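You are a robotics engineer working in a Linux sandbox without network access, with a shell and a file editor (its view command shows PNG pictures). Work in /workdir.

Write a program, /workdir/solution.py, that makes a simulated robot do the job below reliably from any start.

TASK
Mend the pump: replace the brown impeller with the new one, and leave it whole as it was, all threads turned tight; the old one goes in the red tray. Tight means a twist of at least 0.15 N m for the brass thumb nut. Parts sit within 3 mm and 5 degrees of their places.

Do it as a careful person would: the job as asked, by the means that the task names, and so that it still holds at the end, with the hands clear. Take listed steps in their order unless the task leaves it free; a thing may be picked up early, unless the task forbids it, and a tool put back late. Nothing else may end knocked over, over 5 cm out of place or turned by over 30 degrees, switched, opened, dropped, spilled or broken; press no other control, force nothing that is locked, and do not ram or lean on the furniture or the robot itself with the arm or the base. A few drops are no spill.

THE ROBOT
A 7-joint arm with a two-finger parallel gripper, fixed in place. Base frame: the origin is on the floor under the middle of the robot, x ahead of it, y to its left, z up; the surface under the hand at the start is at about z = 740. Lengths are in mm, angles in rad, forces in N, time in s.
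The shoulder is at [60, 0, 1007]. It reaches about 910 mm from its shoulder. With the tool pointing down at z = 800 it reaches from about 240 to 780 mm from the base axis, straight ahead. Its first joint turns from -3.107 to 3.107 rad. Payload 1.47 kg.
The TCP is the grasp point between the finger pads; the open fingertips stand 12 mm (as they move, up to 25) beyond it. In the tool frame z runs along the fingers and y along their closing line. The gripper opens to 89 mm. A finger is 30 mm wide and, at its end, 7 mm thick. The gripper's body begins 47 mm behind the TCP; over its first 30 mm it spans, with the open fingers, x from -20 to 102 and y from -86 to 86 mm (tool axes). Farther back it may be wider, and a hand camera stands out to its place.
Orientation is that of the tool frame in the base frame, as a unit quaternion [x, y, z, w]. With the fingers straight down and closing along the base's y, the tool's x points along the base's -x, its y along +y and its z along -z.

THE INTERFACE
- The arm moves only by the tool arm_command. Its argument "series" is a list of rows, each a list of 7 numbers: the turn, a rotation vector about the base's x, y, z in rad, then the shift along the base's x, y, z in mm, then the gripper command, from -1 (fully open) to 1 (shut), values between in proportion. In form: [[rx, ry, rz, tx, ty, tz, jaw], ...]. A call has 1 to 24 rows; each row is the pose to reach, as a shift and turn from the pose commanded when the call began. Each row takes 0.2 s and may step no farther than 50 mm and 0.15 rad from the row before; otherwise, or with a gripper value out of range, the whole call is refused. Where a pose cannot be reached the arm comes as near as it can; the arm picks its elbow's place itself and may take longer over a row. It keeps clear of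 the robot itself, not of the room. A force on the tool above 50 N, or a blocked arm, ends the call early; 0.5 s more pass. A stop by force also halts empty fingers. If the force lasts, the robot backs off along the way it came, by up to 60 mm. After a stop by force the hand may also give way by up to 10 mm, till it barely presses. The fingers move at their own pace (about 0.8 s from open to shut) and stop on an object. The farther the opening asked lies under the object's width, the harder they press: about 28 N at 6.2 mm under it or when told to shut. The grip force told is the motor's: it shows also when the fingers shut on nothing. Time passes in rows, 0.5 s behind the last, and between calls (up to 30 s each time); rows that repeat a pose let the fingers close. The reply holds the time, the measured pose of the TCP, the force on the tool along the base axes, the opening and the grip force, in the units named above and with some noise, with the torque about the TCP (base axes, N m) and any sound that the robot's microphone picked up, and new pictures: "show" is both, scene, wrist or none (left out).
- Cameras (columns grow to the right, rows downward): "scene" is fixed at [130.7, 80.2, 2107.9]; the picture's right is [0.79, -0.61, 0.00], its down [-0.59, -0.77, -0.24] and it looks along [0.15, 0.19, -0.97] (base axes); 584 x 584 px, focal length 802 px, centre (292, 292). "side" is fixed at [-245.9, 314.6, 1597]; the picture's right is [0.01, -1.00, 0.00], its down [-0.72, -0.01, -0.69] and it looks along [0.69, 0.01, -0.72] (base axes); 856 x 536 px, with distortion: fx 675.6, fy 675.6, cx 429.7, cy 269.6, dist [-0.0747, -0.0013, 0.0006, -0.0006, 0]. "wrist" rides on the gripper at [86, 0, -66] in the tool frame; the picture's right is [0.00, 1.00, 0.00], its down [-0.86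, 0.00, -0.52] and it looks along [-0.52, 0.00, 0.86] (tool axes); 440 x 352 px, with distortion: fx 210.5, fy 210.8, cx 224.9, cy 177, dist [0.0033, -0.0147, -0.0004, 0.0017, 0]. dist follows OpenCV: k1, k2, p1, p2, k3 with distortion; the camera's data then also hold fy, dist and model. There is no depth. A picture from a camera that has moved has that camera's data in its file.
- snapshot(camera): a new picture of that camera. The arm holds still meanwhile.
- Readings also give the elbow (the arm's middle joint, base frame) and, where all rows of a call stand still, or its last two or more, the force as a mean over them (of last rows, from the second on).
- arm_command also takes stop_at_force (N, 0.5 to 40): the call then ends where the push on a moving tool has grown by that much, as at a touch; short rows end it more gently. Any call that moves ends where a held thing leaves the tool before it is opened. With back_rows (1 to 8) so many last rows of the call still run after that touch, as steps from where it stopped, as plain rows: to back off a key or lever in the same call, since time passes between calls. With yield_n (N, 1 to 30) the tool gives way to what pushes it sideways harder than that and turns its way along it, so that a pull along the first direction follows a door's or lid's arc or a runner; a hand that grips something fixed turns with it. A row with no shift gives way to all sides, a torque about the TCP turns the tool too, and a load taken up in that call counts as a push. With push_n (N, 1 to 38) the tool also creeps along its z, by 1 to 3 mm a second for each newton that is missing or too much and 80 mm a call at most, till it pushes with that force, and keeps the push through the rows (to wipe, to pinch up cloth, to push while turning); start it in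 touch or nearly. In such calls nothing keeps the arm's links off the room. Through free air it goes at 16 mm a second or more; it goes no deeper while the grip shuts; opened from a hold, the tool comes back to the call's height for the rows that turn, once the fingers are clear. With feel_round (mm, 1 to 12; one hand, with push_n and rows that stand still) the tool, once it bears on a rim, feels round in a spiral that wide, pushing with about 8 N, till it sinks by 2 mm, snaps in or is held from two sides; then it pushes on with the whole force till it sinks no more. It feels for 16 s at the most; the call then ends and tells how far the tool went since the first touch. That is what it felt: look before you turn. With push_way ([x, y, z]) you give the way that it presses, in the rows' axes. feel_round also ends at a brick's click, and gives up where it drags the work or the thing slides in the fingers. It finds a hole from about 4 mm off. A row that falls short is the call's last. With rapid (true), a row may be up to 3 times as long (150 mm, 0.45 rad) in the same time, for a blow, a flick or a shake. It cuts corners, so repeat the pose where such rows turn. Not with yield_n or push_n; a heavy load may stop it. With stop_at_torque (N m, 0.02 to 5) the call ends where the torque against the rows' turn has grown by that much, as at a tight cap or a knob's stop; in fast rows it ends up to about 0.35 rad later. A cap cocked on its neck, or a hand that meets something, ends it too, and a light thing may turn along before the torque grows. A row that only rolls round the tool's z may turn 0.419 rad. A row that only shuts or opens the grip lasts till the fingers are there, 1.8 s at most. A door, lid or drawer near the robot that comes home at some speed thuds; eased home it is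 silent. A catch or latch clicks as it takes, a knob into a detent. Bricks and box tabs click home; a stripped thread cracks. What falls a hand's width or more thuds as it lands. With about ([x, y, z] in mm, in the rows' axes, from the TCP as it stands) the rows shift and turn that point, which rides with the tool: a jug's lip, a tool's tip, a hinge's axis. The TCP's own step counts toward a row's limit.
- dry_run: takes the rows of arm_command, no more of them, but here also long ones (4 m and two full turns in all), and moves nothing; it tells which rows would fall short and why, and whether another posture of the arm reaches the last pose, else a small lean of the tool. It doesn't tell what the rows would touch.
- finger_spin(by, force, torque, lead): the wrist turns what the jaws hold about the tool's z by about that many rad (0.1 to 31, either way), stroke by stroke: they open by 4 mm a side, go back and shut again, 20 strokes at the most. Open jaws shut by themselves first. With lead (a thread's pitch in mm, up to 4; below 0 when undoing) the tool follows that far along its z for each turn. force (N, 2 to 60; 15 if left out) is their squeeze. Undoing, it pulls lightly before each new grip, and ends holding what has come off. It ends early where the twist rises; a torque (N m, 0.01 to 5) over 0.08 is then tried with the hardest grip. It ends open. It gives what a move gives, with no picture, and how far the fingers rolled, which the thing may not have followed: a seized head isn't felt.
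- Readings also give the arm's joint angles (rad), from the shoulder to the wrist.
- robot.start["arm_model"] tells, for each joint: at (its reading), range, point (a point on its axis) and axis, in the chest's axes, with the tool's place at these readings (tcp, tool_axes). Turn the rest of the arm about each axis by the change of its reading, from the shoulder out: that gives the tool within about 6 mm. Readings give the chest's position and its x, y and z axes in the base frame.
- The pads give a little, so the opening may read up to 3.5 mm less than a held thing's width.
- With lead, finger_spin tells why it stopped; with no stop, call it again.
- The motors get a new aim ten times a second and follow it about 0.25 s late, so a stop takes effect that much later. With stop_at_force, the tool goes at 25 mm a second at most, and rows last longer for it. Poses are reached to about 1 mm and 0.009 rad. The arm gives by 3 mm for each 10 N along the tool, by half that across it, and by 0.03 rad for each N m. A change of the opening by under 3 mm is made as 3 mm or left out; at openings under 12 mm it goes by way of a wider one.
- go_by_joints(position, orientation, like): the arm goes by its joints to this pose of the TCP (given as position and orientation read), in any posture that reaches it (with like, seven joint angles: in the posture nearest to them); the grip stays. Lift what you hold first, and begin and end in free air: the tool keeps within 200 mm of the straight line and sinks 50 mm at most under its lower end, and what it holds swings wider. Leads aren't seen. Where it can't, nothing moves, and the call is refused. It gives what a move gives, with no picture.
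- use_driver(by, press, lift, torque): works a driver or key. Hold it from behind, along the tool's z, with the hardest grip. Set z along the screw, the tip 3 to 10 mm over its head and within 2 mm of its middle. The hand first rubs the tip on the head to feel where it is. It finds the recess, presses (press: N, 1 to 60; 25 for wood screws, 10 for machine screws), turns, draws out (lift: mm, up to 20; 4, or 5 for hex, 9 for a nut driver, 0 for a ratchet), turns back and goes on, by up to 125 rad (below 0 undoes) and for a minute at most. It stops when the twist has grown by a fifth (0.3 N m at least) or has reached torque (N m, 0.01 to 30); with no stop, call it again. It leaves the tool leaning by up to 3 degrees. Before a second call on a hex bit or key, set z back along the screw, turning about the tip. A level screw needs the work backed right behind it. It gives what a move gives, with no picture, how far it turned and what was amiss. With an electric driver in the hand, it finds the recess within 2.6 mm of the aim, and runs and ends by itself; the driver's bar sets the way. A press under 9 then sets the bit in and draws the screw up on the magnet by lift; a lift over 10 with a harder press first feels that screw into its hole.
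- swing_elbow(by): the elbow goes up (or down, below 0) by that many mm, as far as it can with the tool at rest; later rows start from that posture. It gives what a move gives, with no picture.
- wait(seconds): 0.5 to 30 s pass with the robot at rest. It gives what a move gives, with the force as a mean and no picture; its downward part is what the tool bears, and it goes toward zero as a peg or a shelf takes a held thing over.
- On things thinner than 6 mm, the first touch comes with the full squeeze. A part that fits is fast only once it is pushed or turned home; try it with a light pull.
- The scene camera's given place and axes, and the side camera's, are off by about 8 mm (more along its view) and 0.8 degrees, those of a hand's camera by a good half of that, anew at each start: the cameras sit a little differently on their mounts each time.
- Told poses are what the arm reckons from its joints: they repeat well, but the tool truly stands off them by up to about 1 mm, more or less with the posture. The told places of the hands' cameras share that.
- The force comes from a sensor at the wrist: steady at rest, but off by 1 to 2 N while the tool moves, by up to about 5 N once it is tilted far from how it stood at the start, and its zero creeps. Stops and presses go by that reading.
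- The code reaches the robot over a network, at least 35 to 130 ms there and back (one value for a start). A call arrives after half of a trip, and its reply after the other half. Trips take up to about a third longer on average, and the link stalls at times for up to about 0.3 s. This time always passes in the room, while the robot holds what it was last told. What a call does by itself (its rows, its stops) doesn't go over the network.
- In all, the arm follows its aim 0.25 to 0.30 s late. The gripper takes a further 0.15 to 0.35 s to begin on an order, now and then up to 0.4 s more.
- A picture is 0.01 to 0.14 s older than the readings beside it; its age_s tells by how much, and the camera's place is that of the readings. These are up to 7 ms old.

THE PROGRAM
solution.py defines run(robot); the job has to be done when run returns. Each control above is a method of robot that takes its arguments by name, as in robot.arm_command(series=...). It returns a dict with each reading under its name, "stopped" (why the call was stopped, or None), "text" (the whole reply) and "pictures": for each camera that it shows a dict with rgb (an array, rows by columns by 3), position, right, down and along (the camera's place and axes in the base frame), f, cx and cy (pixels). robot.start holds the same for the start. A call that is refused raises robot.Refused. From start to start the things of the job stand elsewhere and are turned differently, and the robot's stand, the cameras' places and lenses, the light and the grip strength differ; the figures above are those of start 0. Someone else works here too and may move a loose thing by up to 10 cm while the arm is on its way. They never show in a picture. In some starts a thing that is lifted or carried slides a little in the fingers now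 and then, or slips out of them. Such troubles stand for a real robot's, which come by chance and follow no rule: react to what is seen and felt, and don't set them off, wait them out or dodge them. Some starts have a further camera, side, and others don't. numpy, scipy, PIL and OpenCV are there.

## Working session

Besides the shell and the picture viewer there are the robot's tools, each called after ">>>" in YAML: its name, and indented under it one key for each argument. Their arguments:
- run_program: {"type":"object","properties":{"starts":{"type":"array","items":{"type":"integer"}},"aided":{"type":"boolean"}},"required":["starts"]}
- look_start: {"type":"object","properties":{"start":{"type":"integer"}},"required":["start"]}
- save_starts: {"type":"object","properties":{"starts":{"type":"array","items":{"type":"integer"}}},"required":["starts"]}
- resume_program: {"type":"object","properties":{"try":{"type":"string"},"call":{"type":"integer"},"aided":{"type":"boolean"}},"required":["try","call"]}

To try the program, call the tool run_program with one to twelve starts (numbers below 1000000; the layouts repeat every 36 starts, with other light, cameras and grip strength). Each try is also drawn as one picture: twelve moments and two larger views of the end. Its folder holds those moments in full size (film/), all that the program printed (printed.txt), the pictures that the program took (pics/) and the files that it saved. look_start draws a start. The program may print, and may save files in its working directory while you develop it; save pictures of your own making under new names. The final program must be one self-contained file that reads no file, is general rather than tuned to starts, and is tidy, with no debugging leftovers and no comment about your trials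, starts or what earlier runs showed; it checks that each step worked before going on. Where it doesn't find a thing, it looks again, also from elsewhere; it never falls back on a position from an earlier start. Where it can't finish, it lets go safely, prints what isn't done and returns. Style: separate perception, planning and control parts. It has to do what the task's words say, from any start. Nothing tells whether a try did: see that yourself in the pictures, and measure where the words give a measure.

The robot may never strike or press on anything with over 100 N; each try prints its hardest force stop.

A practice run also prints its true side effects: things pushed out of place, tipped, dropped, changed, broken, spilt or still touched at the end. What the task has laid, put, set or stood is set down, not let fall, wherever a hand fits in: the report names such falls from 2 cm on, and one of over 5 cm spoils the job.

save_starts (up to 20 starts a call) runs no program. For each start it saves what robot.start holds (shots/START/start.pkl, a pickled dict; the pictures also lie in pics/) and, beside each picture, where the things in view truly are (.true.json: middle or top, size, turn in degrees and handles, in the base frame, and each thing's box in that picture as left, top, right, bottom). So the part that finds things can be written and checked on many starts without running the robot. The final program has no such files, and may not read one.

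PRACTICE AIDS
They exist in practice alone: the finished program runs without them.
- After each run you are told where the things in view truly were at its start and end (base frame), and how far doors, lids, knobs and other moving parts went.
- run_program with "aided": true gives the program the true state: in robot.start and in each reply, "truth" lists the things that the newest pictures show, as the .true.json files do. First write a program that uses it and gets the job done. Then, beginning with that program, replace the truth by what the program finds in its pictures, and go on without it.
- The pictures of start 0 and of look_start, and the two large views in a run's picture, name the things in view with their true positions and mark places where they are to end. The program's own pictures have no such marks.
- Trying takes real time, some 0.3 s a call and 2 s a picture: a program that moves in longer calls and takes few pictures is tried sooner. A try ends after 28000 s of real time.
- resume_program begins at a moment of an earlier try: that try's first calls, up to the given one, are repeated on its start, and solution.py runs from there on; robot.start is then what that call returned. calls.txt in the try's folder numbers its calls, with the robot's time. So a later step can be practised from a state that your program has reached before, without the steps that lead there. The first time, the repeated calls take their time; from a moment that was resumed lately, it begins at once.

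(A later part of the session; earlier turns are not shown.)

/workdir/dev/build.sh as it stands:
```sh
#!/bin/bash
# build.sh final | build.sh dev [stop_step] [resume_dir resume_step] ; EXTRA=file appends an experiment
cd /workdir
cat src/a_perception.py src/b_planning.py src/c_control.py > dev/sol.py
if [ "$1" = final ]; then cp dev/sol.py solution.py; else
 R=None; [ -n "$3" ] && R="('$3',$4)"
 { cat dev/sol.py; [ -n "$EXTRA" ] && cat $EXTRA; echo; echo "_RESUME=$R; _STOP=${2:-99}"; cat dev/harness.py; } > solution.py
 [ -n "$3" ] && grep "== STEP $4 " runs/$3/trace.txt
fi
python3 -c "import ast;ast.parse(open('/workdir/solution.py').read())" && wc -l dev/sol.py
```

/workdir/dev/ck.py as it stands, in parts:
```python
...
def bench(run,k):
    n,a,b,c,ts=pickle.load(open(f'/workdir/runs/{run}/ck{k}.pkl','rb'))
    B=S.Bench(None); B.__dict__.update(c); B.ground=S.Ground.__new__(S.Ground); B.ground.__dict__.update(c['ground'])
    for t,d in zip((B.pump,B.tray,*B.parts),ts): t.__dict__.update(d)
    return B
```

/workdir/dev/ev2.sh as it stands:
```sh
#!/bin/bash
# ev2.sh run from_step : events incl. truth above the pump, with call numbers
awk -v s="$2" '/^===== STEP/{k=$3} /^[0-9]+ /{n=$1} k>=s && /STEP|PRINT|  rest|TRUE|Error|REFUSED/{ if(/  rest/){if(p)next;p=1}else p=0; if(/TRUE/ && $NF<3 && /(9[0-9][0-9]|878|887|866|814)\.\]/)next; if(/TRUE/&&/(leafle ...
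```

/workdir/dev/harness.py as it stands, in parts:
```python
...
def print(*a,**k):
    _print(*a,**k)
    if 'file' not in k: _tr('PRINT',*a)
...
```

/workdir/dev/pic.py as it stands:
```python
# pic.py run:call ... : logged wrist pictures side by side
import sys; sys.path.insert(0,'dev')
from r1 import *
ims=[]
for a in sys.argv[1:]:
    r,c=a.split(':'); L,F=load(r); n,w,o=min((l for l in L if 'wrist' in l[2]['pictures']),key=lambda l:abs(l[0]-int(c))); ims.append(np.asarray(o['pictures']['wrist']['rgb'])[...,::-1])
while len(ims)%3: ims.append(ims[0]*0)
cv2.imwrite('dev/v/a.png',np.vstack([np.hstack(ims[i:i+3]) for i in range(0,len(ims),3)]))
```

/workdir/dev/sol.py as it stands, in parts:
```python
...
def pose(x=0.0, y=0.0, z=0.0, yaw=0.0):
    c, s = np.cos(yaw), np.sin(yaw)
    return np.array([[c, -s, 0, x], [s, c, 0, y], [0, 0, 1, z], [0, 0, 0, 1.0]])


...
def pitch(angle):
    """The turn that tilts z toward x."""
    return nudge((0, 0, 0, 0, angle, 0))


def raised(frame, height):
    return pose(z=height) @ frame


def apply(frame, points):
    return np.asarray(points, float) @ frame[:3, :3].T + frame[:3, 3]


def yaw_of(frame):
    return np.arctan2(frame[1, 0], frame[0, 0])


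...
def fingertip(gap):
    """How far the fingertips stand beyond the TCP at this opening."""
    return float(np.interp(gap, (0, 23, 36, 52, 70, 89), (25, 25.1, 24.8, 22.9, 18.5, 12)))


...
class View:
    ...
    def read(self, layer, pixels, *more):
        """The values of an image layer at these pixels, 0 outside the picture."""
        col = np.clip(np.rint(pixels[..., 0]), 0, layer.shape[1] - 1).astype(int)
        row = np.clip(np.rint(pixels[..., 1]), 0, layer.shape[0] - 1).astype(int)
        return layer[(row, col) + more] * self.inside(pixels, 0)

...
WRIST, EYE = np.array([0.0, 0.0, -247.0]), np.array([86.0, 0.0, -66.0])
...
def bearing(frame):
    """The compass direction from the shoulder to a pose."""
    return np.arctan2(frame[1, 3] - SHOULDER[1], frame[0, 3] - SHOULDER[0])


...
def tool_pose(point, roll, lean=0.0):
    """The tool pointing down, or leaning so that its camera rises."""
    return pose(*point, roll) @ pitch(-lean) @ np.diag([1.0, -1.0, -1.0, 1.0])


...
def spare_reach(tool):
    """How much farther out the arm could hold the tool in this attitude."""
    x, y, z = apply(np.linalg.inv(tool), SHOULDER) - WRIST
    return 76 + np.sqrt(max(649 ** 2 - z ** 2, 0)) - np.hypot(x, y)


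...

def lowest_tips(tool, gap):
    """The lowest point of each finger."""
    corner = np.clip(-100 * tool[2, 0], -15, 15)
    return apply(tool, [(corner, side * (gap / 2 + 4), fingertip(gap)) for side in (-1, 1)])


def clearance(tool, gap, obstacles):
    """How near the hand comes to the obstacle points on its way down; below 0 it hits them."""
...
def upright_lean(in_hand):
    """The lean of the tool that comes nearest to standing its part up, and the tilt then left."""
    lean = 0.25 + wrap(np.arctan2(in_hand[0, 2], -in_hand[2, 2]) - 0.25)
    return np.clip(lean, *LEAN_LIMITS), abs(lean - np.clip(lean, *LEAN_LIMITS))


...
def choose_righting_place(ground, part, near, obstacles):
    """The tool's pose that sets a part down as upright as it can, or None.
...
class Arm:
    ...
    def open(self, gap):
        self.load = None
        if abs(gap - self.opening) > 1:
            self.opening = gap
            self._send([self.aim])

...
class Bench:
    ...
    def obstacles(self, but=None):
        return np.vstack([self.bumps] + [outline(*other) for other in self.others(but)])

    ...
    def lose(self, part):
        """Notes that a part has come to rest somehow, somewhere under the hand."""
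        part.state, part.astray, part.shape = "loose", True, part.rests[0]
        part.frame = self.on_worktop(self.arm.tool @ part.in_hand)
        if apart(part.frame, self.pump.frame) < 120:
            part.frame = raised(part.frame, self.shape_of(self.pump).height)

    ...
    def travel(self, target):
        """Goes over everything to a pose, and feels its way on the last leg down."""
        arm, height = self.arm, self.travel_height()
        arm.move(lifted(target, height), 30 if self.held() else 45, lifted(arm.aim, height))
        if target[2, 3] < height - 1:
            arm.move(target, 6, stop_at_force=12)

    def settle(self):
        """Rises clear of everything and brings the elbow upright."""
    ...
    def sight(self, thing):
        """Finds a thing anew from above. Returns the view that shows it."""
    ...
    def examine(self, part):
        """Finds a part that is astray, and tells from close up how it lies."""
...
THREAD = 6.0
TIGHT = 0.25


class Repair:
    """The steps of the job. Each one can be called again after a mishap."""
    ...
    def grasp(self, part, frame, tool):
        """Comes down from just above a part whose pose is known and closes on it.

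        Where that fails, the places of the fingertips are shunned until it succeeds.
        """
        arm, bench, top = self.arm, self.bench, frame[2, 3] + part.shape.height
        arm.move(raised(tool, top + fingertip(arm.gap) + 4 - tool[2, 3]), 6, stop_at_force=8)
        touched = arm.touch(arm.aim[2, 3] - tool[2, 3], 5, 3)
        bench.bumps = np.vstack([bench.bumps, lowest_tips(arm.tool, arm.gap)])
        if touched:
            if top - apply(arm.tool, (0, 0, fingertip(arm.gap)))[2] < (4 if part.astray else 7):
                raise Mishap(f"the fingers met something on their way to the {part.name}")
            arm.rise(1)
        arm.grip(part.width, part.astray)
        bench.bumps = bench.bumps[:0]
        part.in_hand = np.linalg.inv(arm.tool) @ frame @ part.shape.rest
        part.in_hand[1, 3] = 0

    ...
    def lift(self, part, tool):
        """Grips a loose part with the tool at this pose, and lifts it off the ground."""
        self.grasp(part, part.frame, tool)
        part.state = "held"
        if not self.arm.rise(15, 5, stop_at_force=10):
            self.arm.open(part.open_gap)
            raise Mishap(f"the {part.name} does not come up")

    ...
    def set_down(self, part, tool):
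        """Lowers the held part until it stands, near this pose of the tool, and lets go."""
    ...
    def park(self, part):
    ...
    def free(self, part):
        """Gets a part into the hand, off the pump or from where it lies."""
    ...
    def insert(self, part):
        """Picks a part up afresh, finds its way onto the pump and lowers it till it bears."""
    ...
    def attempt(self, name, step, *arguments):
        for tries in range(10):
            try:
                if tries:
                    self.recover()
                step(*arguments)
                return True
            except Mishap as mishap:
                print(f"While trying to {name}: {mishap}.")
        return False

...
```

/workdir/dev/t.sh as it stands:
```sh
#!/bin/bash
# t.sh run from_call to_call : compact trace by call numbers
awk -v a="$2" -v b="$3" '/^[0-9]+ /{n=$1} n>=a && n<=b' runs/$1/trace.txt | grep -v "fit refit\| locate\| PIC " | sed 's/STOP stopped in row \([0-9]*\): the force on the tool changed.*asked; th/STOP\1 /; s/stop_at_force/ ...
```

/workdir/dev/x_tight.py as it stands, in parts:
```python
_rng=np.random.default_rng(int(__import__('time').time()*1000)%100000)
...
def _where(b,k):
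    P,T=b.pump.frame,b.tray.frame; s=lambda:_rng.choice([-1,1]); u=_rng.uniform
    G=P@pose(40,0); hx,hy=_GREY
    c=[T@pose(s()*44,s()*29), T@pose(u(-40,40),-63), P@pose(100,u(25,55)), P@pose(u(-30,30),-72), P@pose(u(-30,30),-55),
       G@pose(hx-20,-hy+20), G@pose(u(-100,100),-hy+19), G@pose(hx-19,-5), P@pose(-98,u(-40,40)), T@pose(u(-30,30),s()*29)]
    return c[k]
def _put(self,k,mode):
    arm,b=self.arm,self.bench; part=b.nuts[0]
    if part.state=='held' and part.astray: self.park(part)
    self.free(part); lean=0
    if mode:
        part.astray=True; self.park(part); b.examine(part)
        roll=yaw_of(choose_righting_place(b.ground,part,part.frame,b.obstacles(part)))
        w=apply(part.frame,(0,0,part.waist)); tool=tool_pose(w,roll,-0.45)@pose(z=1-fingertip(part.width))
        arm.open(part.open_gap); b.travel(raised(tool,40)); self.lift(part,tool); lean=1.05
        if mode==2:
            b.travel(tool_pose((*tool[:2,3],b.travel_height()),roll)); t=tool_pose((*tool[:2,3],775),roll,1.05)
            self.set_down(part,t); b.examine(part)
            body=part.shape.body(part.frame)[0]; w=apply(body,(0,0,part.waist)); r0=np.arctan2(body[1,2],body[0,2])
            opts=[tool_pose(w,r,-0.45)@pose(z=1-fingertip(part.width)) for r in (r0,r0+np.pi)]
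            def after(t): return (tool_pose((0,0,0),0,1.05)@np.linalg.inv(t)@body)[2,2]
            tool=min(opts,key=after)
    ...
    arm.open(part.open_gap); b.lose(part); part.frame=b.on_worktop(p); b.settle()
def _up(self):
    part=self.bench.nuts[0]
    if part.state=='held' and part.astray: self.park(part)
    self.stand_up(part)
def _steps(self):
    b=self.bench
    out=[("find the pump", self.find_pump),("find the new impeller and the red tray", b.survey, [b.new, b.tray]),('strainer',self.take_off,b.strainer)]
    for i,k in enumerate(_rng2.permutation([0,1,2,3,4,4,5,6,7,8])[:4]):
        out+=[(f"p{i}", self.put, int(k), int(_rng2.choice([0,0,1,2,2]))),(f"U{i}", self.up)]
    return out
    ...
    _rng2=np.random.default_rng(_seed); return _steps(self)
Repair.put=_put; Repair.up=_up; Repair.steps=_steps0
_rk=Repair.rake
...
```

```bash
cd /workdir; for r in 032_start2 032_start14 031_start4 031_start29; do echo "== $r"; awk '/grasped/{g=$0; split("",a)} /lift.rise/{l=$5" "$7} /left the tool/{ match($0,/in row [0-9]+/); print $1,$2,substr($0,RSTART,RLENGTH),$5,$7,"from",l, g}' runs/$r/trace.txt | sed 's/  */ /g; s/grasped//; s/\(\.[0-9]\)[0-9]/\1/g' | cut -c1-170; echo "grasps: $(grep -c 'grasped' runs/$r/trace.txt)"; done; W=190 dev/t.sh 032_start2 854 862;  W=190 dev/t.sh 032_start14 871 879
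```

```text
== 032_start2
172 overhead.travel.move in row 5 p=[403.1,211.8,916.3] tl=14.7 from p=[403.3,210.8,797.2] tl=14.7  thumb nut [-1.3 0. 22.2] -18.8
197 stand_up.lift.rise in row 3 p=[365.5,240.6,792.2] tl=14.9 from p=[365.5,240.6,792.2] tl=14.9  thumb nut [-0.8 0. 23.1] -59.3
224 stand_up.lift.rise in row 1 p=[380.2,247.0,785.8] tl=14.9 from p=[380.2,247.0,785.8] tl=14.9  thumb nut [-0.8 0. 23.8] 147.0
517 overhead.travel.move in row 5 p=[575.7,212.8,909.5] tl=29.8 from p=[576.0,213.1,786.8] tl=29.8  thumb nut [-8.7 0. 27.1] -0.0
559 set_down.travel.move in row 20 p=[574.6,218.4,834.6] tl=58.4 from p=[576.3,219.1,786.1] tl=29.9  thumb nut [-8.6 0. 27.2] 0.1
862 recover.settle in row 3 p=[251.7,409.1,803.6] tl=29.6 from p=[523.6,214.9,787.9] tl=25.7  thumb nut [ 5.2 0. 34.4] -22.2
958 overhead.travel.move in row 5 p=[562.2,213.5,917.5] tl=29.6 from p=[561.6,213.5,786.1] tl=30.0  thumb nut [-8.6 0. 27.1] 0.5
grasps: 26
== 032_start14
152 set_down.travel.move in row 17 p=[559.9,316.4,843.0] tl=0.1 from p=[560.0,314.7,783.8] tl=0.1  thumb nut [ 0.2 0. 29.1] 127.7
425 travel.move in row 6 p=[578.8,297.7,927.2] tl=25.6 from p=[590.6,305.1,788.7] tl=25.7  thumb nut [ 4.4 0. 34.9] 60.1
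490 travel.move in row 5 p=[577.9,298.9,919.1] tl=26.0 from p=[582.4,301.9,788.0] tl=26.0  thumb nut [ 5.0 0. 35.2] 109.7
554 lift.rise in row 3 p=[577.4,302.2,788.3] tl=25.7 from p=[577.4,302.2,788.3] tl=25.7  thumb nut [ 5.1 0. 35.4] 165.1
grasps: 27
== 031_start4
119 overhead.travel.move in row 11 p=[346.9,431.8,957.3] tl=11.9 from p=[293.9,475.6,791.8] tl=14.8  thumb nut [-3.0 0. 15.5 ] 72.1
145 overhead.travel.move in row 5 p=[311.6,453.4,912.4] tl=14.8 from p=[312.5,453.9,791.3] tl=14.7  thumb nut [-2.5 0. 15.1] -86.9
210 travel.move in row 1 p=[528.8,307.1,799.8] tl=25.8 from p=[528.7,306.5,789.4] tl=25.9  thumb nut [ 5.3 0. 34.8] 99.3
grasps: 13
== 031_start29
298 overhead.travel.move in row 5 p=[537.0,289.0,925.9] tl=29.7 from p=[546.0,293.4,786.6] tl=29.7  thumb nut [-8.9 0. 27.2] 0.1
412 travel.move in row 14 p=[385.6,405.9,961.2] tl=15.0 from p=[532.2,321.2,788.5] tl=25.8  thumb nut [ 9.3 0. 20.1] 0.1
474 recover.settle in row 1 p=[387.0,325.3,788.6] tl=29.6 from p=[532.2,321.2,788.5] tl=25.8  thumb nut [ 9.3 0. 20.1] 0.1
590 travel.move in row 5 p=[512.4,295.8,922.2] tl=25.6 from p=[512.3,295.5,788.8] tl=25.7  thumb nut [ 5.3 0. 34.4] -28.8
874 overhead.travel.move in row 6 p=[551.1,310.9,933.2] tl=30.1 from p=[555.9,314.0,785.5] tl=30.0  thumb nut [-8.2 0. 27.1] 0.0
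grasps: 20
854 stand_up.open n=1 p=[264.8,416.0,936.2] r=-10.9 F=[0.0,0.4,0.9] g=30.8/0.0 q=0.78,0.33,1.3 
855 travel.move n=24 p=[255.0,410.4,936.4] r=154.4 tl=22.3 F=[0.0,0.7,1.0] g=30.8/0.0 q=0.89,0.41,-1.1 
856 travel.move n=8 p=[252.4,408.9,936.5] r=-150.7 tl=29.7 F=[-0.1,0.6,1.0] g=30.8/0.0 q=0.92,0.29,-2.0 
857 travel.move n=22 p=[252.1,408.9,805.3] r=-150.7 tl=29.7 F=[0.1,0.7,1.0] g=30.8/0.1 q=0.80,0.34,-1.2 {saf: 12} 
858 grasp.move n=3 p=[251.9,408.5,788.2] r=-150.6 tl=29.7 F=[-0.1,0.4,1.1] g=30.8/0.2 q=0.81,0.33,-1.1 {saf: 8} 
859 touch.rise n=5 p=[251.7,408.9,777.2] r=-150.6 tl=29.7 F=[-0.3,0.4,1.0] g=30.5/0.1 q=0.81,0.32,-1.0 {saf: 5} STOP5 e commanded pose now lies on the ro 
860 grasp.rise n=1 p=[251.8,408.9,778.2] r=-150.7 tl=29.7 F=[0.1,0.7,1.0] g=30.8/0.0 q=0.81,0.32,-1.1 
861 grip.open n=1 p=[251.1,408.5,781.6] r=-150.5 tl=29.9 F=[-2.3,-2.8,9.3] g=0.0/22.1 q=0.81,0.32,-1.1 
PRINT While trying to U3: the fingers closed to 0.0 mm,not on the part.
862 recover.settle n=11 p=[251.7,409.1,803.6] r=-150.6 tl=29.6 F=[-0.2,0.7,0.7] g=0.0/22.4 q=0.80,0.34,-1.2 STOP stopped in row 3: the held thing left the tool; the commanded pose is now the
871 stand_up.open n=1 p=[543.7,417.9,791.6] r=149.5 F=[0.3,-0.2,-0.8] g=35.1/0.1 q=0.44,0.37,-1.7 
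872 travel.move n=24 p=[548.0,414.9,937.3] r=11.7 tl=10.8 F=[0.4,-0.3,-0.5] g=35.1/0.0 q=0.65,0.04,0.4 
873 travel.move n=7 p=[548.9,413.5,935.8] r=-39.2 tl=14.7 F=[0.3,-0.2,-0.7] g=35.1/0.0 q=0.64,-0.04,1.2 
874 travel.move n=22 p=[548.9,413.2,805.9] r=-39.0 tl=14.9 F=[0.6,-0.2,-0.6] g=35.1/0.1 q=0.64,-0.03,1.1 {saf: 12} 
875 grasp.move n=3 p=[548.9,413.9,790.5] r=-39.0 tl=14.9 F=[0.5,-0.1,-0.7] g=35.1/0.1 q=0.64,-0.02,1.1 {saf: 8} 
876 touch.rise n=5 p=[549.1,414.0,781.1] r=-39.0 tl=14.8 F=[0.1,-0.3,-0.1] g=35.5/0.3 q=0.64,-0.02,1.1 {saf: 5} STOP5 e commanded pose now lies on the ro 
877 grasp.rise n=1 p=[549.1,413.7,782.2] r=-39.0 tl=14.8 F=[0.3,-0.1,-0.7] g=35.1/0.1 q=0.64,-0.02,1.1 
878 grip.open n=1 p=[550.0,413.5,783.9] r=-39.0 tl=14.8 F=[0.7,-0.9,2.7] g=0.0/19.9 q=0.64,-0.02,1.1 
PRINT While trying to U3: the fingers closed to 0.0 mm,not on the part.
879 recover.settle n=11 p=[549.4,413.4,976.0] r=-39.1 tl=14.8 F=[0.2,0.0,-1.0] g=0.0/20.4 q=0.62,-0.03,1.2 
```

```bash
cd /workdir; python3 - <<'E'
p='src/b_planning.py'; s=open(p).read()
s=s.replace('''def lowest_tips(tool, gap):
    """The lowest point of each finger."""
    corner = np.clip(-100 * tool[2, 0], -15, 15)
''','''def tips(tool, gap, end=-1):
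    """The lower end of each fingertip, or with `end` at 1 the upper end."""
    corner = np.clip(100 * end * tool[2, 0], -15, 15)
''').replace("lowest_tips(","tips(")
open(p,'w').write(s)
p='src/c_control.py'; s=open(p).read()
s=s.replace("lowest_tips(","tips(")
s=s.replace("if top - apply(arm.tool, (0, 0, fingertip(arm.gap)))[2] < (4 if part.astray else 7):","if top - tips(arm.tool, arm.gap, 1)[0, 2] < (4 if part.astray else 6.5):")
s=s.replace("for tries in range(10):","for tries in range(TRIES):").replace("TIGHT = 0.25\n","TIGHT = 0.25\nTRIES = 16\n")
open(p,'w').write(s)
p='dev/x_tight.py'; s=open(p).read()
s=s.replace("part.astray=True; self.park(part); b.examine(part)\n        roll=yaw_of(choose_righting_place(b.ground,part,part.frame,b.obstacles(part)))",
"""ih=part.in_hand; part.in_hand=pitch(-1.2)@ih; t=choose_righting_place(b.ground,part,arm.aim,b.obstacles()); part.in_hand=ih
        if t is None or True:
            part.in_hand=pitch(2.6)@ih; t=choose_righting_place(b.ground,part,arm.aim,b.obstacles()); part.in_hand=ih
        roll=yaw_of(t); self.set_down(part,tool_pose((*t[:2,3],771),roll)); b.sight(part)""")
open(p,'w').write(s)
E
grep -n "tips" src/*.py | grep -v fingertips; cat src/a_perception.py src/b_planning.py src/c_control.py > dev/sol.py; python3 - <<'E'
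import sys; sys.path.insert(0,'/workdir/dev')
from ck import *
ih=np.linalg.inv(S.tool_pose((0,0,29),0))
for a in (-1.2,1.2,2.6,-2.6): print(a,S.upright_lean(S.pitch(a)@ih))
t=S.tool_pose((0,0,100),0.3,0.4); print(S.tips(t,36),S.tips(t,36,1))
E
```

```text
src/b_planning.py:92:def tips(tool, gap, end=-1):
src/b_planning.py:173:        start = pose(*(top - tips(start, 0).mean(0))) @ start
src/b_planning.py:211:    points = [tips(best, part.width), outline(best @ part.in_hand, part.shape.solids)]
src/c_control.py:518:        bench.bumps = np.vstack([bench.bumps, tips(arm.tool, arm.gap)])
src/c_control.py:520:            if top - tips(arm.tool, arm.gap, 1)[0, 2] < (4 if part.astray else 6.5):
-1.2 (np.float64(1.02), np.float64(0.18000000000000016))
1.2 (np.float64(-0.52), np.float64(0.6799999999999999))
2.6 (np.float64(-0.52), np.float64(2.08))
-2.6 (np.float64(1.02), np.float64(1.5799999999999996))
[[-10.5  19.8  71.3]
 [  2.5 -22.2  71.3]] [[ 15.9  28.   83. ]
 [ 28.9 -14.1  83. ]]
```

```bash
cd /workdir; python3 - <<'E'
p='dev/x_tight.py'; s=open(p).read()
a=s.index("ih=part.in_hand; part.in_hand=pitch(-1.2)"); b=s.index("        w=apply(part.frame,(0,0,part.waist)); tool")
s=s[:a]+"roll=_spot_for(self,part)\n"+s[b:]
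s=s.replace("def _put(self,k,mode):",'''def _spot_for(self,part):
    arm,b=self.arm,self.bench
    ih=part.in_hand; part.in_hand=pitch(-2.6)@np.linalg.inv(tool_pose((0,0,29),0)); t=choose_righting_place(b.ground,part,arm.aim,b.obstacles()); part.in_hand=ih
    roll=yaw_of(t); self.set_down(part,tool_pose((*t[:2,3],742+ih[2,3]),roll)); b.sight(part); return roll
def _tip(self,part):
    arm,b=self.arm,self.bench
    if part.state=='held' and part.astray: self.park(part)
    self.free(part); roll=_spot_for(self,part)
    w=apply(part.frame,(0,0,part.waist)); tool=tool_pose(w,roll,-0.45)@pose(z=6-fingertip(part.width))
    arm.open(part.open_gap); b.travel(raised(tool,40)); self.lift(part,tool)
    p=_where(b,int(_rng.choice([1,6,7,0,9]))); ob=b.obstacles()
    ts=[tool_pose((*p[:2,3],h),bearing(p)+r,1.0) for h in (830,860,900) for r in np.arange(-1.6,1.61,.2)]
    ts=[t for t in ts if spare_reach(raised(t,60))>10 and np.linalg.norm(ob-apply(t,WRIST),axis=1).min()>100 and clearance(t,70,ob)>10]
    try: b.travel(ts[0] if ts else tool_pose((*tool[:2,3],800),roll,1.05))
    except Mishap: pass
    arm.open(part.open_gap); b.lose(part); b.settle()
def _put(self,k,mode):''')
s=s.replace("def _up(self):\n    part=self.bench.nuts[0]\n","def _up(self,part):\n")
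s=s.replace("('strainer',self.take_off,b.strainer)]","('i',self.tip,b.new),('UI',self.up,b.new),('s',self.tip,b.strainer),('US',self.up,b.strainer)]")
s=s.replace("[:4]):","[:3]):").replace('(f"U{i}", self.up)','(f"U{i}", self.up, b.nuts[0])').replace("Repair.put=_put;","Repair.put=_put; Repair.tip=_tip;")
open(p,'w').write(s)
E
EXTRA=dev/x_tight.py dev/build.sh dev
```

```text
1783 dev/sol.py
```

>>> run_program:
  starts: [3,5,9,12,17,23,30,35]
  aided: true

```text
start 3: the program ran to its end; ended at 2320 s after 862 calls; force stops 0; side effects: none; picture: runs/033_start3/film.png
truly, at the start (base frame, mm): grey pump cover middle [357.0, 499.0, 878.0], turned -45.0 degrees; new impeller middle [384.0, 327.0, 761.0], turned -46.0 degrees; brass thumb nut middle [317.0, 538.0, 878.0], turned -45.0 degrees; brass thumb nut middle [397.0, 459.0, 878.0], turned -45.0 degrees; black strainer middle [357.0, 499.0, 887.0], turned -45.0 degrees; pump scrap top [527.0, 414.0, 750.0], turned -45.0 degrees
truly, at the end (base frame, mm): grey pump cover middle [357.0, 498.0, 878.0], turned -45.0 degrees; new impeller middle [557.0, 411.0, 765.0], turned -95.0 degrees; brass thumb nut middle [317.0, 538.0, 878.0], turned -45.0 degrees; brass thumb nut middle [315.0, 387.0, 753.0], turned 22.0 degrees; black strainer middle [660.0, 235.0, 756.0], turned 107.0 degrees; brown impeller middle [357.0, 498.0, 866.0], turned -45.0 degrees; pump scrap top [527.0, 415.0, 750.0], turned -45.0 degrees; blue cooler pump middle [363.0, 505.0, 814.0], turned -45.0 degrees; grey tray middle [385.0, 470.0, 747.0], turned -45.0 degrees; red tray middle [527.0, 415.0, 755.0], turned -45.0 degrees; pump leaflet middle [603.0, 701.0, 873.0], turned -41.0 degrees
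While trying to UI: the fingers met something on their way to the new impeller.
While trying to p0: the fingers closed to 15.3 mm, not on the part.
While trying to p0: the fingers closed to 24.5 mm, not on the part.
While trying to p0: the fingers closed to 15.3 mm, not on the part.
While trying to U1: the fingers closed to 0.0 mm, not on the part.
While trying to U1: the fingers met something on their way to the thumb nut.
While trying to U2: the fingers met something on their way to the thumb nut.

start 5: the program ran to its end; ended at 2361 s after 890 calls; force stops 0; side effects: none; picture: runs/033_start5/film.png
truly, at the start (base frame, mm): grey pump cover middle [322.0, 463.0, 878.0], turned -45.0 degrees; new impeller middle [390.0, 263.0, 761.0], turned 144.0 degrees; brass thumb nut middle [282.0, 503.0, 878.0], turned -45.0 degrees; brass thumb nut middle [361.0, 424.0, 878.0], turned -45.0 degrees; black strainer middle [322.0, 463.0, 887.0], turned -45.0 degrees; pump scrap top [491.0, 378.0, 750.0], turned -45.0 degrees; blue cooler pump middle [328.0, 470.0, 814.0], turned -45.0 degrees; grey tray middle [350.0, 435.0, 747.0], turned -45.0 degrees; red tray middle [491.0, 378.0, 755.0], turned -45.0 degrees; pump leaflet middle [596.0, 641.0, 873.0], turned -43.0 degrees
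truly, at the end (base frame, mm): grey pump cover middle [329.0, 475.0, 878.0], turned -47.0 degrees; new impeller middle [521.0, 366.0, 765.0], turned 93.0 degrees; brass thumb nut middle [290.0, 515.0, 878.0], turned -46.0 degrees; brass thumb nut middle [306.0, 417.0, 769.0], turned 93.0 degrees; black strainer middle [510.0, 223.0, 756.0], turned 45.0 degrees; brown impeller middle [328.0, 474.0, 866.0], turned -47.0 degrees; pump scrap top [502.0, 386.0, 750.0], turned -45.0 degrees; blue cooler pump middle [335.0, 480.0, 814.0], turned -47.0 degrees; grey tray middle [350.0, 435.0, 747.0], turned -45.0 degrees; red tray middle [502.0, 386.0, 755.0], turned -45.0 degrees; pump leaflet middle [596.0, 641.0, 873.0], turned -43.0 degrees
While trying to UI: the fingers met something on their way to the new impeller.
While trying to UI: the hand met something on its way.
While trying to UI: the hand met something on its way.
While trying to UI: the hand met something on its way.
While trying to UI: the hand met something on its way.
While trying to UI: the hand met something on its way.
While trying to UI: the fingers met something on their way to the new impeller.
While trying to UI: the hand met something on its way.
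While trying to p0: the part slipped out of the fingers.
While trying to U1: the hand met something on its way.
While trying to U1: the hand met something on its way.
While trying to U1: the hand met something on its way.
While trying to U1: the hand met something on its way.
While trying to U1: the hand met something on its way.
While trying to U1: the hand met something on its way.
While trying to U1: the hand met something on its way.
While trying to U1: the hand met something on its way.
While trying to U1: the hand met something on its way.
While trying to U1: the hand met something on its way.
While trying to U1: the hand met something on its way.
While trying to U1: the hand met something on its way.
While trying to U1: the hand met something on its way.
While trying to U1: the hand met something on its way.
While trying to U1: the hand met something on its way.
While trying to U1: the hand met something on its way.
Not done: U1; p2; U2

start 9: the program ran to its end; ended at 1491 s after 540 calls; force stops 0; side effects: none; picture: runs/033_start9/film.png
truly, at the start (base frame, mm): grey pump cover middle [286.0, 569.0, 878.0], turned -45.0 degrees; new impeller middle [331.0, 375.0, 761.0], turned -138.0 degrees; brass thumb nut middle [247.0, 609.0, 878.0], turned -45.0 degrees; brass thumb nut middle [326.0, 530.0, 878.0], turned -45.0 degrees; black strainer middle [286.0, 569.0, 887.0], turned -45.0 degrees; pump scrap top [424.0, 472.0, 750.0], turned -45.0 degrees
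truly, at the end (base frame, mm): grey pump cover middle [286.0, 569.0, 878.0], turned -45.0 degrees; new impeller middle [449.0, 460.0, 765.0], turned 120.0 degrees; brass thumb nut middle [247.0, 609.0, 878.0], turned -45.0 degrees; brass thumb nut middle [326.0, 530.0, 878.0], turned -45.0 degrees; black strainer middle [286.0, 569.0, 887.0], turned -45.0 degrees; pump scrap top [424.0, 472.0, 750.0], turned -45.0 degrees; red tray middle [424.0, 472.0, 755.0], turned -45.0 degrees
While trying to UI: the new impeller is not where it was.
While trying to UI: the new impeller is not where it was.
While trying to UI: the new impeller is not to be seen.
While trying to UI: the new impeller is not where it was.
While trying to UI: the new impeller is not where it was.
While trying to UI: the new impeller is not to be seen.
While trying to UI: the new impeller is not where it was.
While trying to UI: the new impeller is not where it was.
While trying to UI: the new impeller is not where it was.
While trying to UI: the new impeller is not where it was.
While trying to UI: the new impeller is not where it was.
While trying to UI: the new impeller is not where it was.
While trying to UI: the new impeller is not to be seen.
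While trying to UI: the new impeller is not where it was.
While trying to UI: the new impeller is not where it was.
While trying to UI: the new impeller is not to be seen.
Not done: UI; s; US; p0; U0; p1; U1; p2; U2

start 12: the program ran to its end; ended at 1729 s after 625 calls; force stops 0; side effects: none; picture: runs/033_start12/film.png
truly, at the start (base frame, mm): grey pump cover middle [322.0, 605.0, 878.0], turned -45.0 degrees; new impeller middle [407.0, 370.0, 761.0], turned 108.0 degrees; brass thumb nut middle [282.0, 644.0, 878.0], turned -45.0 degrees; brass thumb nut middle [361.0, 565.0, 878.0], turned -45.0 degrees; black strainer middle [322.0, 605.0, 887.0], turned -45.0 degrees; pump scrap top [491.0, 520.0, 750.0], turned -45.0 degrees; red tray middle [491.0, 520.0, 755.0], turned -45.0 degrees; blue cooler pump middle [328.0, 611.0, 814.0], turned -45.0 degrees; grey tray middle [350.0, 576.0, 747.0], turned -45.0 degrees
truly, at the end (base frame, mm): grey pump cover middle [322.0, 605.0, 878.0], turned -45.0 degrees; new impeller middle [427.0, 286.0, 755.0], turned 110.0 degrees; brass thumb nut middle [282.0, 645.0, 878.0], turned -45.0 degrees; brass thumb nut middle [647.0, 236.0, 747.0], turned 15.0 degrees; black strainer middle [576.0, 321.0, 756.0], turned -112.0 degrees; brown impeller middle [322.0, 605.0, 866.0], turned -45.0 degrees; pump scrap top [494.0, 520.0, 750.0], turned -44.0 degrees; red tray middle [494.0, 520.0, 755.0], turned -44.0 degrees
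While trying to UI: the new impeller is not where it was.
While trying to U2: the fingers closed to 0.0 mm, not on the part.

start 17: the program ran to its end; ended at 1113 s after 440 calls; force stops 0; side effects: none; picture: runs/033_start17/film.png
truly, at the start (base frame, mm): grey pump cover middle [392.0, 534.0, 878.0], turned -45.0 degrees; new impeller middle [503.0, 365.0, 761.0], turned -25.0 degrees; brass thumb nut middle [353.0, 573.0, 878.0], turned -45.0 degrees; brass thumb nut middle [432.0, 494.0, 878.0], turned -45.0 degrees; black strainer middle [392.0, 534.0, 887.0], turned -45.0 degrees; pump scrap top [562.0, 449.0, 750.0], turned -45.0 degrees; blue cooler pump middle [399.0, 540.0, 814.0], turned -45.0 degrees; grey tray middle [421.0, 506.0, 747.0], turned -45.0 degrees
truly, at the end (base frame, mm): grey pump cover middle [392.0, 534.0, 878.0], turned -45.0 degrees; new impeller middle [595.0, 145.0, 755.0], turned -129.0 degrees; brass thumb nut middle [352.0, 574.0, 878.0], turned -45.0 degrees; brass thumb nut middle [125.0, 577.0, 751.0], turned 123.0 degrees; black strainer middle [712.0, 100.0, 756.0], turned -163.0 degrees; brown impeller middle [392.0, 534.0, 866.0], turned -45.0 degrees; pump scrap top [562.0, 449.0, 750.0], turned -45.0 degrees; blue cooler pump middle [398.0, 541.0, 814.0], turned -45.0 degrees; grey tray middle [421.0, 506.0, 747.0], turned -45.0 degrees
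While trying to UI: the new impeller is not where it was.
While trying to p0: the thumb nut is not to be seen.
While trying to p0: the thumb nut is not where it was.
While trying to p0: the thumb nut is not where it was.
While trying to p0: the thumb nut is not where it was.
While trying to p0: the thumb nut is not where it was.
While trying to p0: the thumb nut is not where it was.
While trying to p0: the thumb nut is not where it was.
While trying to p0: the thumb nut is not where it was.
While trying to p0: the thumb nut is not where it was.
While trying to p0: the thumb nut is not where it was.
While trying to p0: the thumb nut is not where it was.
While trying to p0: the thumb nut is not where it was.
While trying to p0: the thumb nut is not where it was.
While trying to p0: the thumb nut is not where it was.
While trying to p0: the fingers closed to 15.1 mm, not on the part.
While trying to p0: the fingers closed to 15.1 mm, not on the part.
Not done: p0; U0; p1; U1; p2; U2

start 23: the program ran to its end; ended at 1737 s after 617 calls; force stops 0; side effects: none; picture: runs/033_start23/film.png
truly, at the start (base frame, mm): grey pump cover middle [428.0, 499.0, 878.0], turned -45.0 degrees; new impeller middle [491.0, 300.0, 761.0], turned 27.0 degrees; brass thumb nut middle [388.0, 538.0, 878.0], turned -45.0 degrees; brass thumb nut middle [467.0, 459.0, 878.0], turned -45.0 degrees; black strainer middle [428.0, 499.0, 887.0], turned -45.0 degrees; pump scrap top [598.0, 414.0, 750.0], turned -45.0 degrees
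truly, at the end (base frame, mm): grey pump cover middle [427.0, 499.0, 878.0], turned -45.0 degrees; new impeller middle [622.0, 387.0, 765.0], turned 44.0 degrees; brass thumb nut middle [388.0, 539.0, 878.0], turned -45.0 degrees; brass thumb nut middle [238.0, 655.0, 747.0], turned 162.0 degrees; black strainer middle [610.0, 235.0, 756.0], turned 132.0 degrees; brown impeller middle [427.0, 499.0, 866.0], turned -45.0 degrees; pump scrap top [600.0, 415.0, 750.0], turned -44.0 degrees; blue cooler pump middle [434.0, 505.0, 814.0], turned -45.0 degrees; grey tray middle [456.0, 470.0, 747.0], turned -45.0 degrees

start 30: the program ran to its end; ended at 1568 s after 543 calls; force stops 0; side effects: none; picture: runs/033_start30/film.png
truly, at the start (base frame, mm): grey pump cover middle [392.0, 605.0, 878.0], turned -45.0 degrees; new impeller middle [257.0, 661.0, 761.0], turned 139.0 degrees; brass thumb nut middle [353.0, 644.0, 878.0], turned -45.0 degrees; brass thumb nut middle [432.0, 565.0, 878.0], turned -45.0 degrees; black strainer middle [392.0, 605.0, 887.0], turned -45.0 degrees; pump scrap top [562.0, 520.0, 750.0], turned -45.0 degrees; blue cooler pump middle [399.0, 611.0, 814.0], turned -45.0 degrees; grey tray middle [421.0, 576.0, 747.0], turned -45.0 degrees
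truly, at the end (base frame, mm): grey pump cover middle [392.0, 605.0, 878.0], turned -45.0 degrees; new impeller middle [555.0, 507.0, 765.0], turned 117.0 degrees; brass thumb nut middle [353.0, 644.0, 878.0], turned -45.0 degrees; brass thumb nut middle [432.0, 565.0, 878.0], turned -45.0 degrees; black strainer middle [392.0, 605.0, 887.0], turned -45.0 degrees; pump scrap top [557.0, 507.0, 750.0], turned -45.0 degrees; blue cooler pump middle [399.0, 611.0, 814.0], turned -45.0 degrees; grey tray middle [421.0, 576.0, 747.0], turned -45.0 degrees
While trying to UI: the fingers met something on their way to the new impeller.
While trying to UI: the hand met something on its way.
While trying to UI: the hand met something on its way.
While trying to UI: the hand met something on its way.
While trying to UI: the fingers met something on their way to the new impeller.
While trying to UI: the hand met something on its way.
While trying to UI: the new impeller is not where it was.
While trying to UI: the new impeller is not where it was.
While trying to UI: the new impeller is not where it was.
While trying to UI: the new impeller is not where it was.
While trying to UI: the new impeller is not where it was.
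While trying to UI: the new impeller is not where it was.
While trying to UI: the new impeller is not where it was.
While trying to UI: the new impeller is not where it was.
While trying to UI: the new impeller is not where it was.
While trying to UI: the new impeller is not where it was.
Not done: UI; s; US; p0; U0; p1; U1; p2; U2

start 35: the program ran to its end; ended at 2472 s after 895 calls; force stops 0; side effects: none; picture: runs/033_start35/film.png
truly, at the start (base frame, mm): grey pump cover middle [428.0, 499.0, 878.0], turned -45.0 degrees; new impeller middle [544.0, 313.0, 761.0], turned 36.0 degrees; brass thumb nut middle [388.0, 538.0, 878.0], turned -45.0 degrees; brass thumb nut middle [467.0, 459.0, 878.0], turned -45.0 degrees; black strainer middle [428.0, 499.0, 887.0], turned -45.0 degrees; pump scrap top [598.0, 414.0, 750.0], turned -45.0 degrees
truly, at the end (base frame, mm): grey pump cover middle [428.0, 498.0, 878.0], turned -45.0 degrees; new impeller middle [669.0, 155.0, 755.0], turned 8.0 degrees; brass thumb nut middle [388.0, 538.0, 878.0], turned -45.0 degrees; brass thumb nut middle [239.0, 655.0, 747.0], turned -88.0 degrees; black strainer middle [590.0, 132.0, 756.0], turned -6.0 degrees; brown impeller middle [428.0, 498.0, 866.0], turned -45.0 degrees; pump scrap top [598.0, 417.0, 750.0], turned -45.0 degrees; blue cooler pump middle [434.0, 505.0, 814.0], turned -45.0 degrees; grey tray middle [456.0, 470.0, 747.0], turned -45.0 degrees
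While trying to U0: the fingers met something on their way to the thumb nut.
While trying to U0: the thumb nut is not where it was.
While trying to p1: the fingers closed to 15.2 mm, not on the part.
While trying to p1: the fingers closed to 10.8 mm, not on the part.
While trying to p1: the fingers closed to 11.2 mm, not on the part.
While trying to U1: the fingers closed to 0.0 mm, not on the part.
```

```bash
cd /workdir; f(){ dev/ev2.sh 033_start$1 2 | grep "STEP [0-9]* $2 " | sed 's/ yaw=[^ ]*//g; s/TRUE nut/T/g; s/TRUE new impeller/TI/g; s/PRINT //g; s/rest //g; s/ E=[^ ]*//g; s/the hand met something on its way./HAND/g; s/| T[I]* \[[0-9 ]* 9[0-9][0-9]\] [^|]*//g' | cut -c1-$3; }; echo 5; f 5 UI 1300; f 5 U1 700; echo 9; f 9 UI 700; echo 30; f 30 UI 1200; echo 17; f 17 p0 1500; echo 3; f 3 UI 600; f 3 U1 700; echo 12; f 12 UI 600
```

```text
5
STEP 3 UI  | TI [513 361 765] 93.0 0 |81: t180 [512.2 361.0 721.7] tilt=0.1 S=0.6 |86: MET |104: t180 [513.7 362.4 721.5] tilt=0.2 S=0.6 |104:rake |108: HAND |125: t180 [514.9 363.2 721.4] tilt=0.3 S=0.6 |125:rake |129: HAND |146: t180 [516.2 364.2 721.3] tilt=0.3 S=0.6 |146:rake |150: HAND |167: t180 [517.1 364.3 721.8] tilt=0.1 S=0.6 |167:rake |171: HAND | TI [519 365 765] 93.0 0 |188: t180 [517.9 364.9 721.4] tilt=0.2 S=0.6 |188:rake |192: HAND |209: t180 [519.0 366.0 721.4] tilt=0.4 S=0.6 |214: MET |231: t180 [519.2 366.1 721.1] tilt=0.5 S=0.6 |231:rake |235: HAND |252: t0 [520.3 366.4 749.2 ] tilt=0.2 S=0.8
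STEP 9 U1  | T [301 406 769] 95.0 0 |589: t0 [301 405.1 760.8] tilt=1.5 S=0.7 |592: HAND |608: t0 [300.9 405.2 760.4] tilt=1.4 S=0.7 |611: HAND |627: t0 [301.0 405.3 760.8] tilt=1.3 S=0.7 |630: HAND |646: t0 [301.1 405.1 760.7] tilt=1.6 S=0.7 |649: HAND |665: t0 [301.5 405.5 760.8 ] tilt=1.6 S=0.7 |668: HAND | T [305 416 769] 93.0 0 |684: t0 [305.0 415.6 760.6] tilt=0.5 S=0.7 |688: HAND |704: t0 [304.8 415.5 760.8] tilt=0.3 S=0.7 |708: HAND |724: t0 [305.0 415.7 760.5] tilt=0.4 S=0.7 |728: HAND |744: t0 [305.0 415.8 760.4] tilt=0.4 S=0.7 |748: HAND |764: t0 [304.9 415.8 760.7] tilt=0.4 S=0.7 |768: HAND |784: t0 [305.0 415.8 760.9] tilt=0.5 S=0.7 |788: HAND |804: t0 [305.2 415.7 761.0] tilt=0
9
STEP 3 UI  | TI [449 460 765] 120.0 0 |83: t180 [449.9 460.7 722.2] tilt=0.4 S=0.5 |83: NW |117: t131 [384.5 154.5 709.7] tilt=19.6 S=0.3 |117: NW |141: the new impeller is not to be seen. |175: t180 [450.0 460.5 722.0] tilt=0.7 S=0.4 |175: NW |207: t131 [559.1 40.1 748.7] tilt=25.0 S=0.4 |207: NW |231: the new impeller is not to be seen. |265: t180 [449.6 460.4 722.0] tilt=0.7 S=0.4 |265: NW |299: t180 [379.1 169.0 714.7] tilt=19.3 S=0.3 |299: NW |331: t131 [-60.8 596.0 727.9] tilt=18.5 S=0.3 |331: NW |365: t180 [283.6 259.7 721.0] tilt=20.1 S=0.3 |365: NW |391: NW |423: t131 [551.4 45.5 748.2] tilt=27.7 S=0.2 |423: NW |447: the new impeller is not to be seen. |481: t180 [449.5 460.5 722.1 
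30
STEP 3 UI  | TI [572 537 765] 116.0 0 |84: t180 [572.5 537.5 721.8] tilt=0.6 S=0.5 |89: MET |108: t180 [573.6 538.7 722.0] tilt=0.5 S=0.6 |108:rake |113: HAND |131: t180 [573.5 538.6 722.3] tilt=1.0 S=0.6 |131:rake |136: HAND |154: t180 [574.1 539.0 722.3] tilt=0.9 S=0.6 |154:rake |159: HAND |177: t180 [574.8 539.7 722.2] tilt=1.1 S=0.5 |182: MET |200: t180 [575.4 540.2 722.1] tilt=0.9 S=0.6 |200:rake |205: HAND |223: t180 [575.9 541.0 722.5 ] tilt=1.4 S=0.6 |223:rake | TI [555 507 765] 117.0 0 |248: t180 [555.1 508.0 722.2] tilt=0.9 S=0.5 |248: NW |280: t131 [629.5 91.2 745.0] tilt=16.8 S=0.2 |280: NW |314: t131 [ 59.7 582.9 730.0] tilt=20.1 S=0.4 |314: NW |346: t131 [630.1 102.2 733.8 ] tilt=23.4 S=0.4 |346: NW |378: t131 [627.8 59.8 731.2] tilt=18.3 S=0.3 |378: NW |410: t131 [ 77.1 606.7 741.4] tilt=1.0 S=0.4 |410: NW |442: t131 [609.4 126.9 739.2] tilt=16.9 S=0.5 |442: NW |474: t131 [ 32.9 637.4 747.4] tilt=17.6 S=0.4 |474: NW |506: t131 [624.6 113.8 743.7] tilt=23.3 S=0.5 |506: NW |540: t180 [ 55.6 616.5 742.2] tilt=21.0 S=0.5 |540: NW |540:Not done: UI; s; US; p0; U0; p1; U1; p2; U2
17
STEP 6 p0  | T [556 203 747] 71.0 0 | T [584 187 752] 73.0 90 |275: the thumb nut is not to be seen. |286: NW |295: NW |304: NW |317: NW |326: NW |335: NW |344: NW |353: NW |362: NW |371: NW |380: NW |389: NW |398: NW |410: the fingers closed to 15.1 mm, not on the part. | T [126 581 751] 84.0 90 |437: the fingers closed to 15.1 mm, not on the part. |437:Not done: p0; U0; p1; U1; p2; U2
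3
STEP 3 UI  | TI [552 401 765] -82.0 0 |81: t180 [552.6 400.5 721.7] tilt=1.9 S=0.6 |86: MET |104: t0 [551.9 400.2 749.7] tilt=0.1 S=0.7
STEP 9 U1  | T [286 462 753] -72.0 180 |647: t180 [286.7 459.8 747.5] tilt=16.3 S=0.6 |654: the fingers closed to 0.0 mm, not on the part. |670: t180 [289.6 463.3 746.4] tilt=1.2 S=0.8 |676: MET |692: t180 [289.7 463.5 746.1] tilt=0.4 S=0.7 |692:rake | T [267 441 753] -65.0 180 |716: t180 [266.8 440.5 746.9] tilt=0.7 S=0.8 | T [594 143 751] -167.0 90 |749: t90 [597.1 143.9 740.5] tilt=17.7 S=0.6 | T [579 175 747] 136.0 0 |785: t0 [578.9 174.6 740.3] tilt=0.1 S=0.9
12
STEP 3 UI  | TI [276 528 769] 80.0 19 |81: t0 [279.0 531.0 752.6] tilt=16.7 S=0.8 | TI [498 341 755] 109.0 0 | TI [427 286 755] 110.0 0 |114: t180 [472.6 332.1 739.8] tilt=20.8 S=0.1 |114: NW |134: t0 [426.3 285.4 739.6] tilt=0.2 S=0.7
```

```bash
cd /workdir; W=210 dev/t.sh 033_start5 589 594;  W=210 dev/t.sh 033_start5 684 690; grep "TRUE blue\|TRUE red" runs/033_start5/trace.txt; grep "spot pump" runs/033_start5/trace.txt | tail -2; python3 dev/pic.py 033_start5:585 033_start5:589 033_start5:684 033_start9:80 033_start9:83 033_start30:84
```

```text
 rest t0 [301. 405.1 760.8] yaw=-45.1 tilt=1.5 e=0.8 c=0.8 sh=0.7 S=0.7 E=19
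 rest t52 [301.4 406.7 759.1 ] yaw=32.1 tilt=24.5 e=0.7 c=0.6 sh=0.8 S=0.5 E=3
590 stand_up.open n=1 p=[301.6,405.3,956.1] r=133.6 F=[0.7,0.1,-0.1] g=35.7/0.0 q=0.33,0.71,-1.2 
591 travel.move n=12 p=[290.6,403.5,936.8] r=-166.9 tl=29.7 F=[0.5,0.0,0.0] g=35.7/0.1 q=0.43,0.74,-1.8 
592 travel.move n=20 p=[290.3,404.4,887.5] r=-167.2 tl=29.9 F=[1.3,-0.6,2.0] g=35.7/0.0 q=0.36,0.80,-1.5 {saf: 12} STOP11 e commanded pose now lies on the r 
PRINT While trying to U1: the hand met something on its way.
593 recover.open n=1 p=[290.0,403.0,887.7] r=-167.0 tl=29.8 F=[0.6,-1.4,0.8] g=43.5/0.0 q=0.36,0.80,-1.5 
594 recover.settle n=6 p=[290.8,403.2,976.0] r=-167.0 tl=29.9 F=[0.7,0.5,0.0] g=43.5/0.0 q=0.48,0.68,-1.9 
 rest t0 [305.0 415.6 760.6] yaw=-45.1 tilt=0.5 e=0.8 c=0.8 sh=0.5 S=0.7 E=13
 rest t52 [307.3 415.3 764.8] yaw=-40.1 tilt=21.3 e=0.8 c=0.6 sh=0.5 S=0.6 E=8
685 stand_up.open n=1 p=[305.3,415.9,956.5] r=-14.8 F=[0.4,-0.1,0.4] g=36.5/0.0 q=0.68,0.36,1.3 
686 travel.move n=24 p=[298.2,412.0,941.0] r=151.8 tl=22.4 F=[0.6,0.0,0.3] g=36.5/0.0 q=0.71,0.52,-1.1 
687 travel.move n=8 p=[295.6,411.3,936.1] r=-152.7 tl=29.9 F=[0.3,0.7,0.9] g=36.5/0.0 q=0.70,0.42,-2.0 
688 travel.move n=20 p=[294.1,413.6,884.4] r=-152.7 tl=30.6 F=[-0.2,-1.4,0.9] g=36.5/0.0 q=0.62,0.46,-1.7 {saf: 12} STOP12 e commanded pose now lies on the r 
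PRINT While trying to U1: the hand met something on its way.
689 recover.open n=1 p=[293.9,414.2,884.6] r=-152.7 tl=30.6 F=[-0.2,-1.3,2.4] g=44.4/0.0 q=0.62,0.46,-1.7 
690 recover.settle n=6 p=[294.1,414.7,976.2] r=-152.7 tl=30.6 F=[0.5,0.0,0.3] g=44.4/0.1 q=0.74,0.39,-2.1 
     TRUE blue cooler pump [328. 470. 814.] -45.0 0
     TRUE red tray [491. 378. 755.] -45.0 0
     TRUE red tray [496. 382. 755.] -45.0 0
     TRUE red tray [502. 386. 755.] -45.0 0
     TRUE blue cooler pump [334. 479. 814.] -47.0 0
     spot pump t0 [321.32 463.18 745.2 ] yaw=-45.0 tilt=0.0 e=0.89 c=0.86 sh=0.42 S=0.82 d=0.1
     spot pump t0 [321.45 463.38 745.2 ] yaw=-45.0 tilt=0.0 e=0.90 c=0.91 sh=0.47 S=0.85 d=0.3
```

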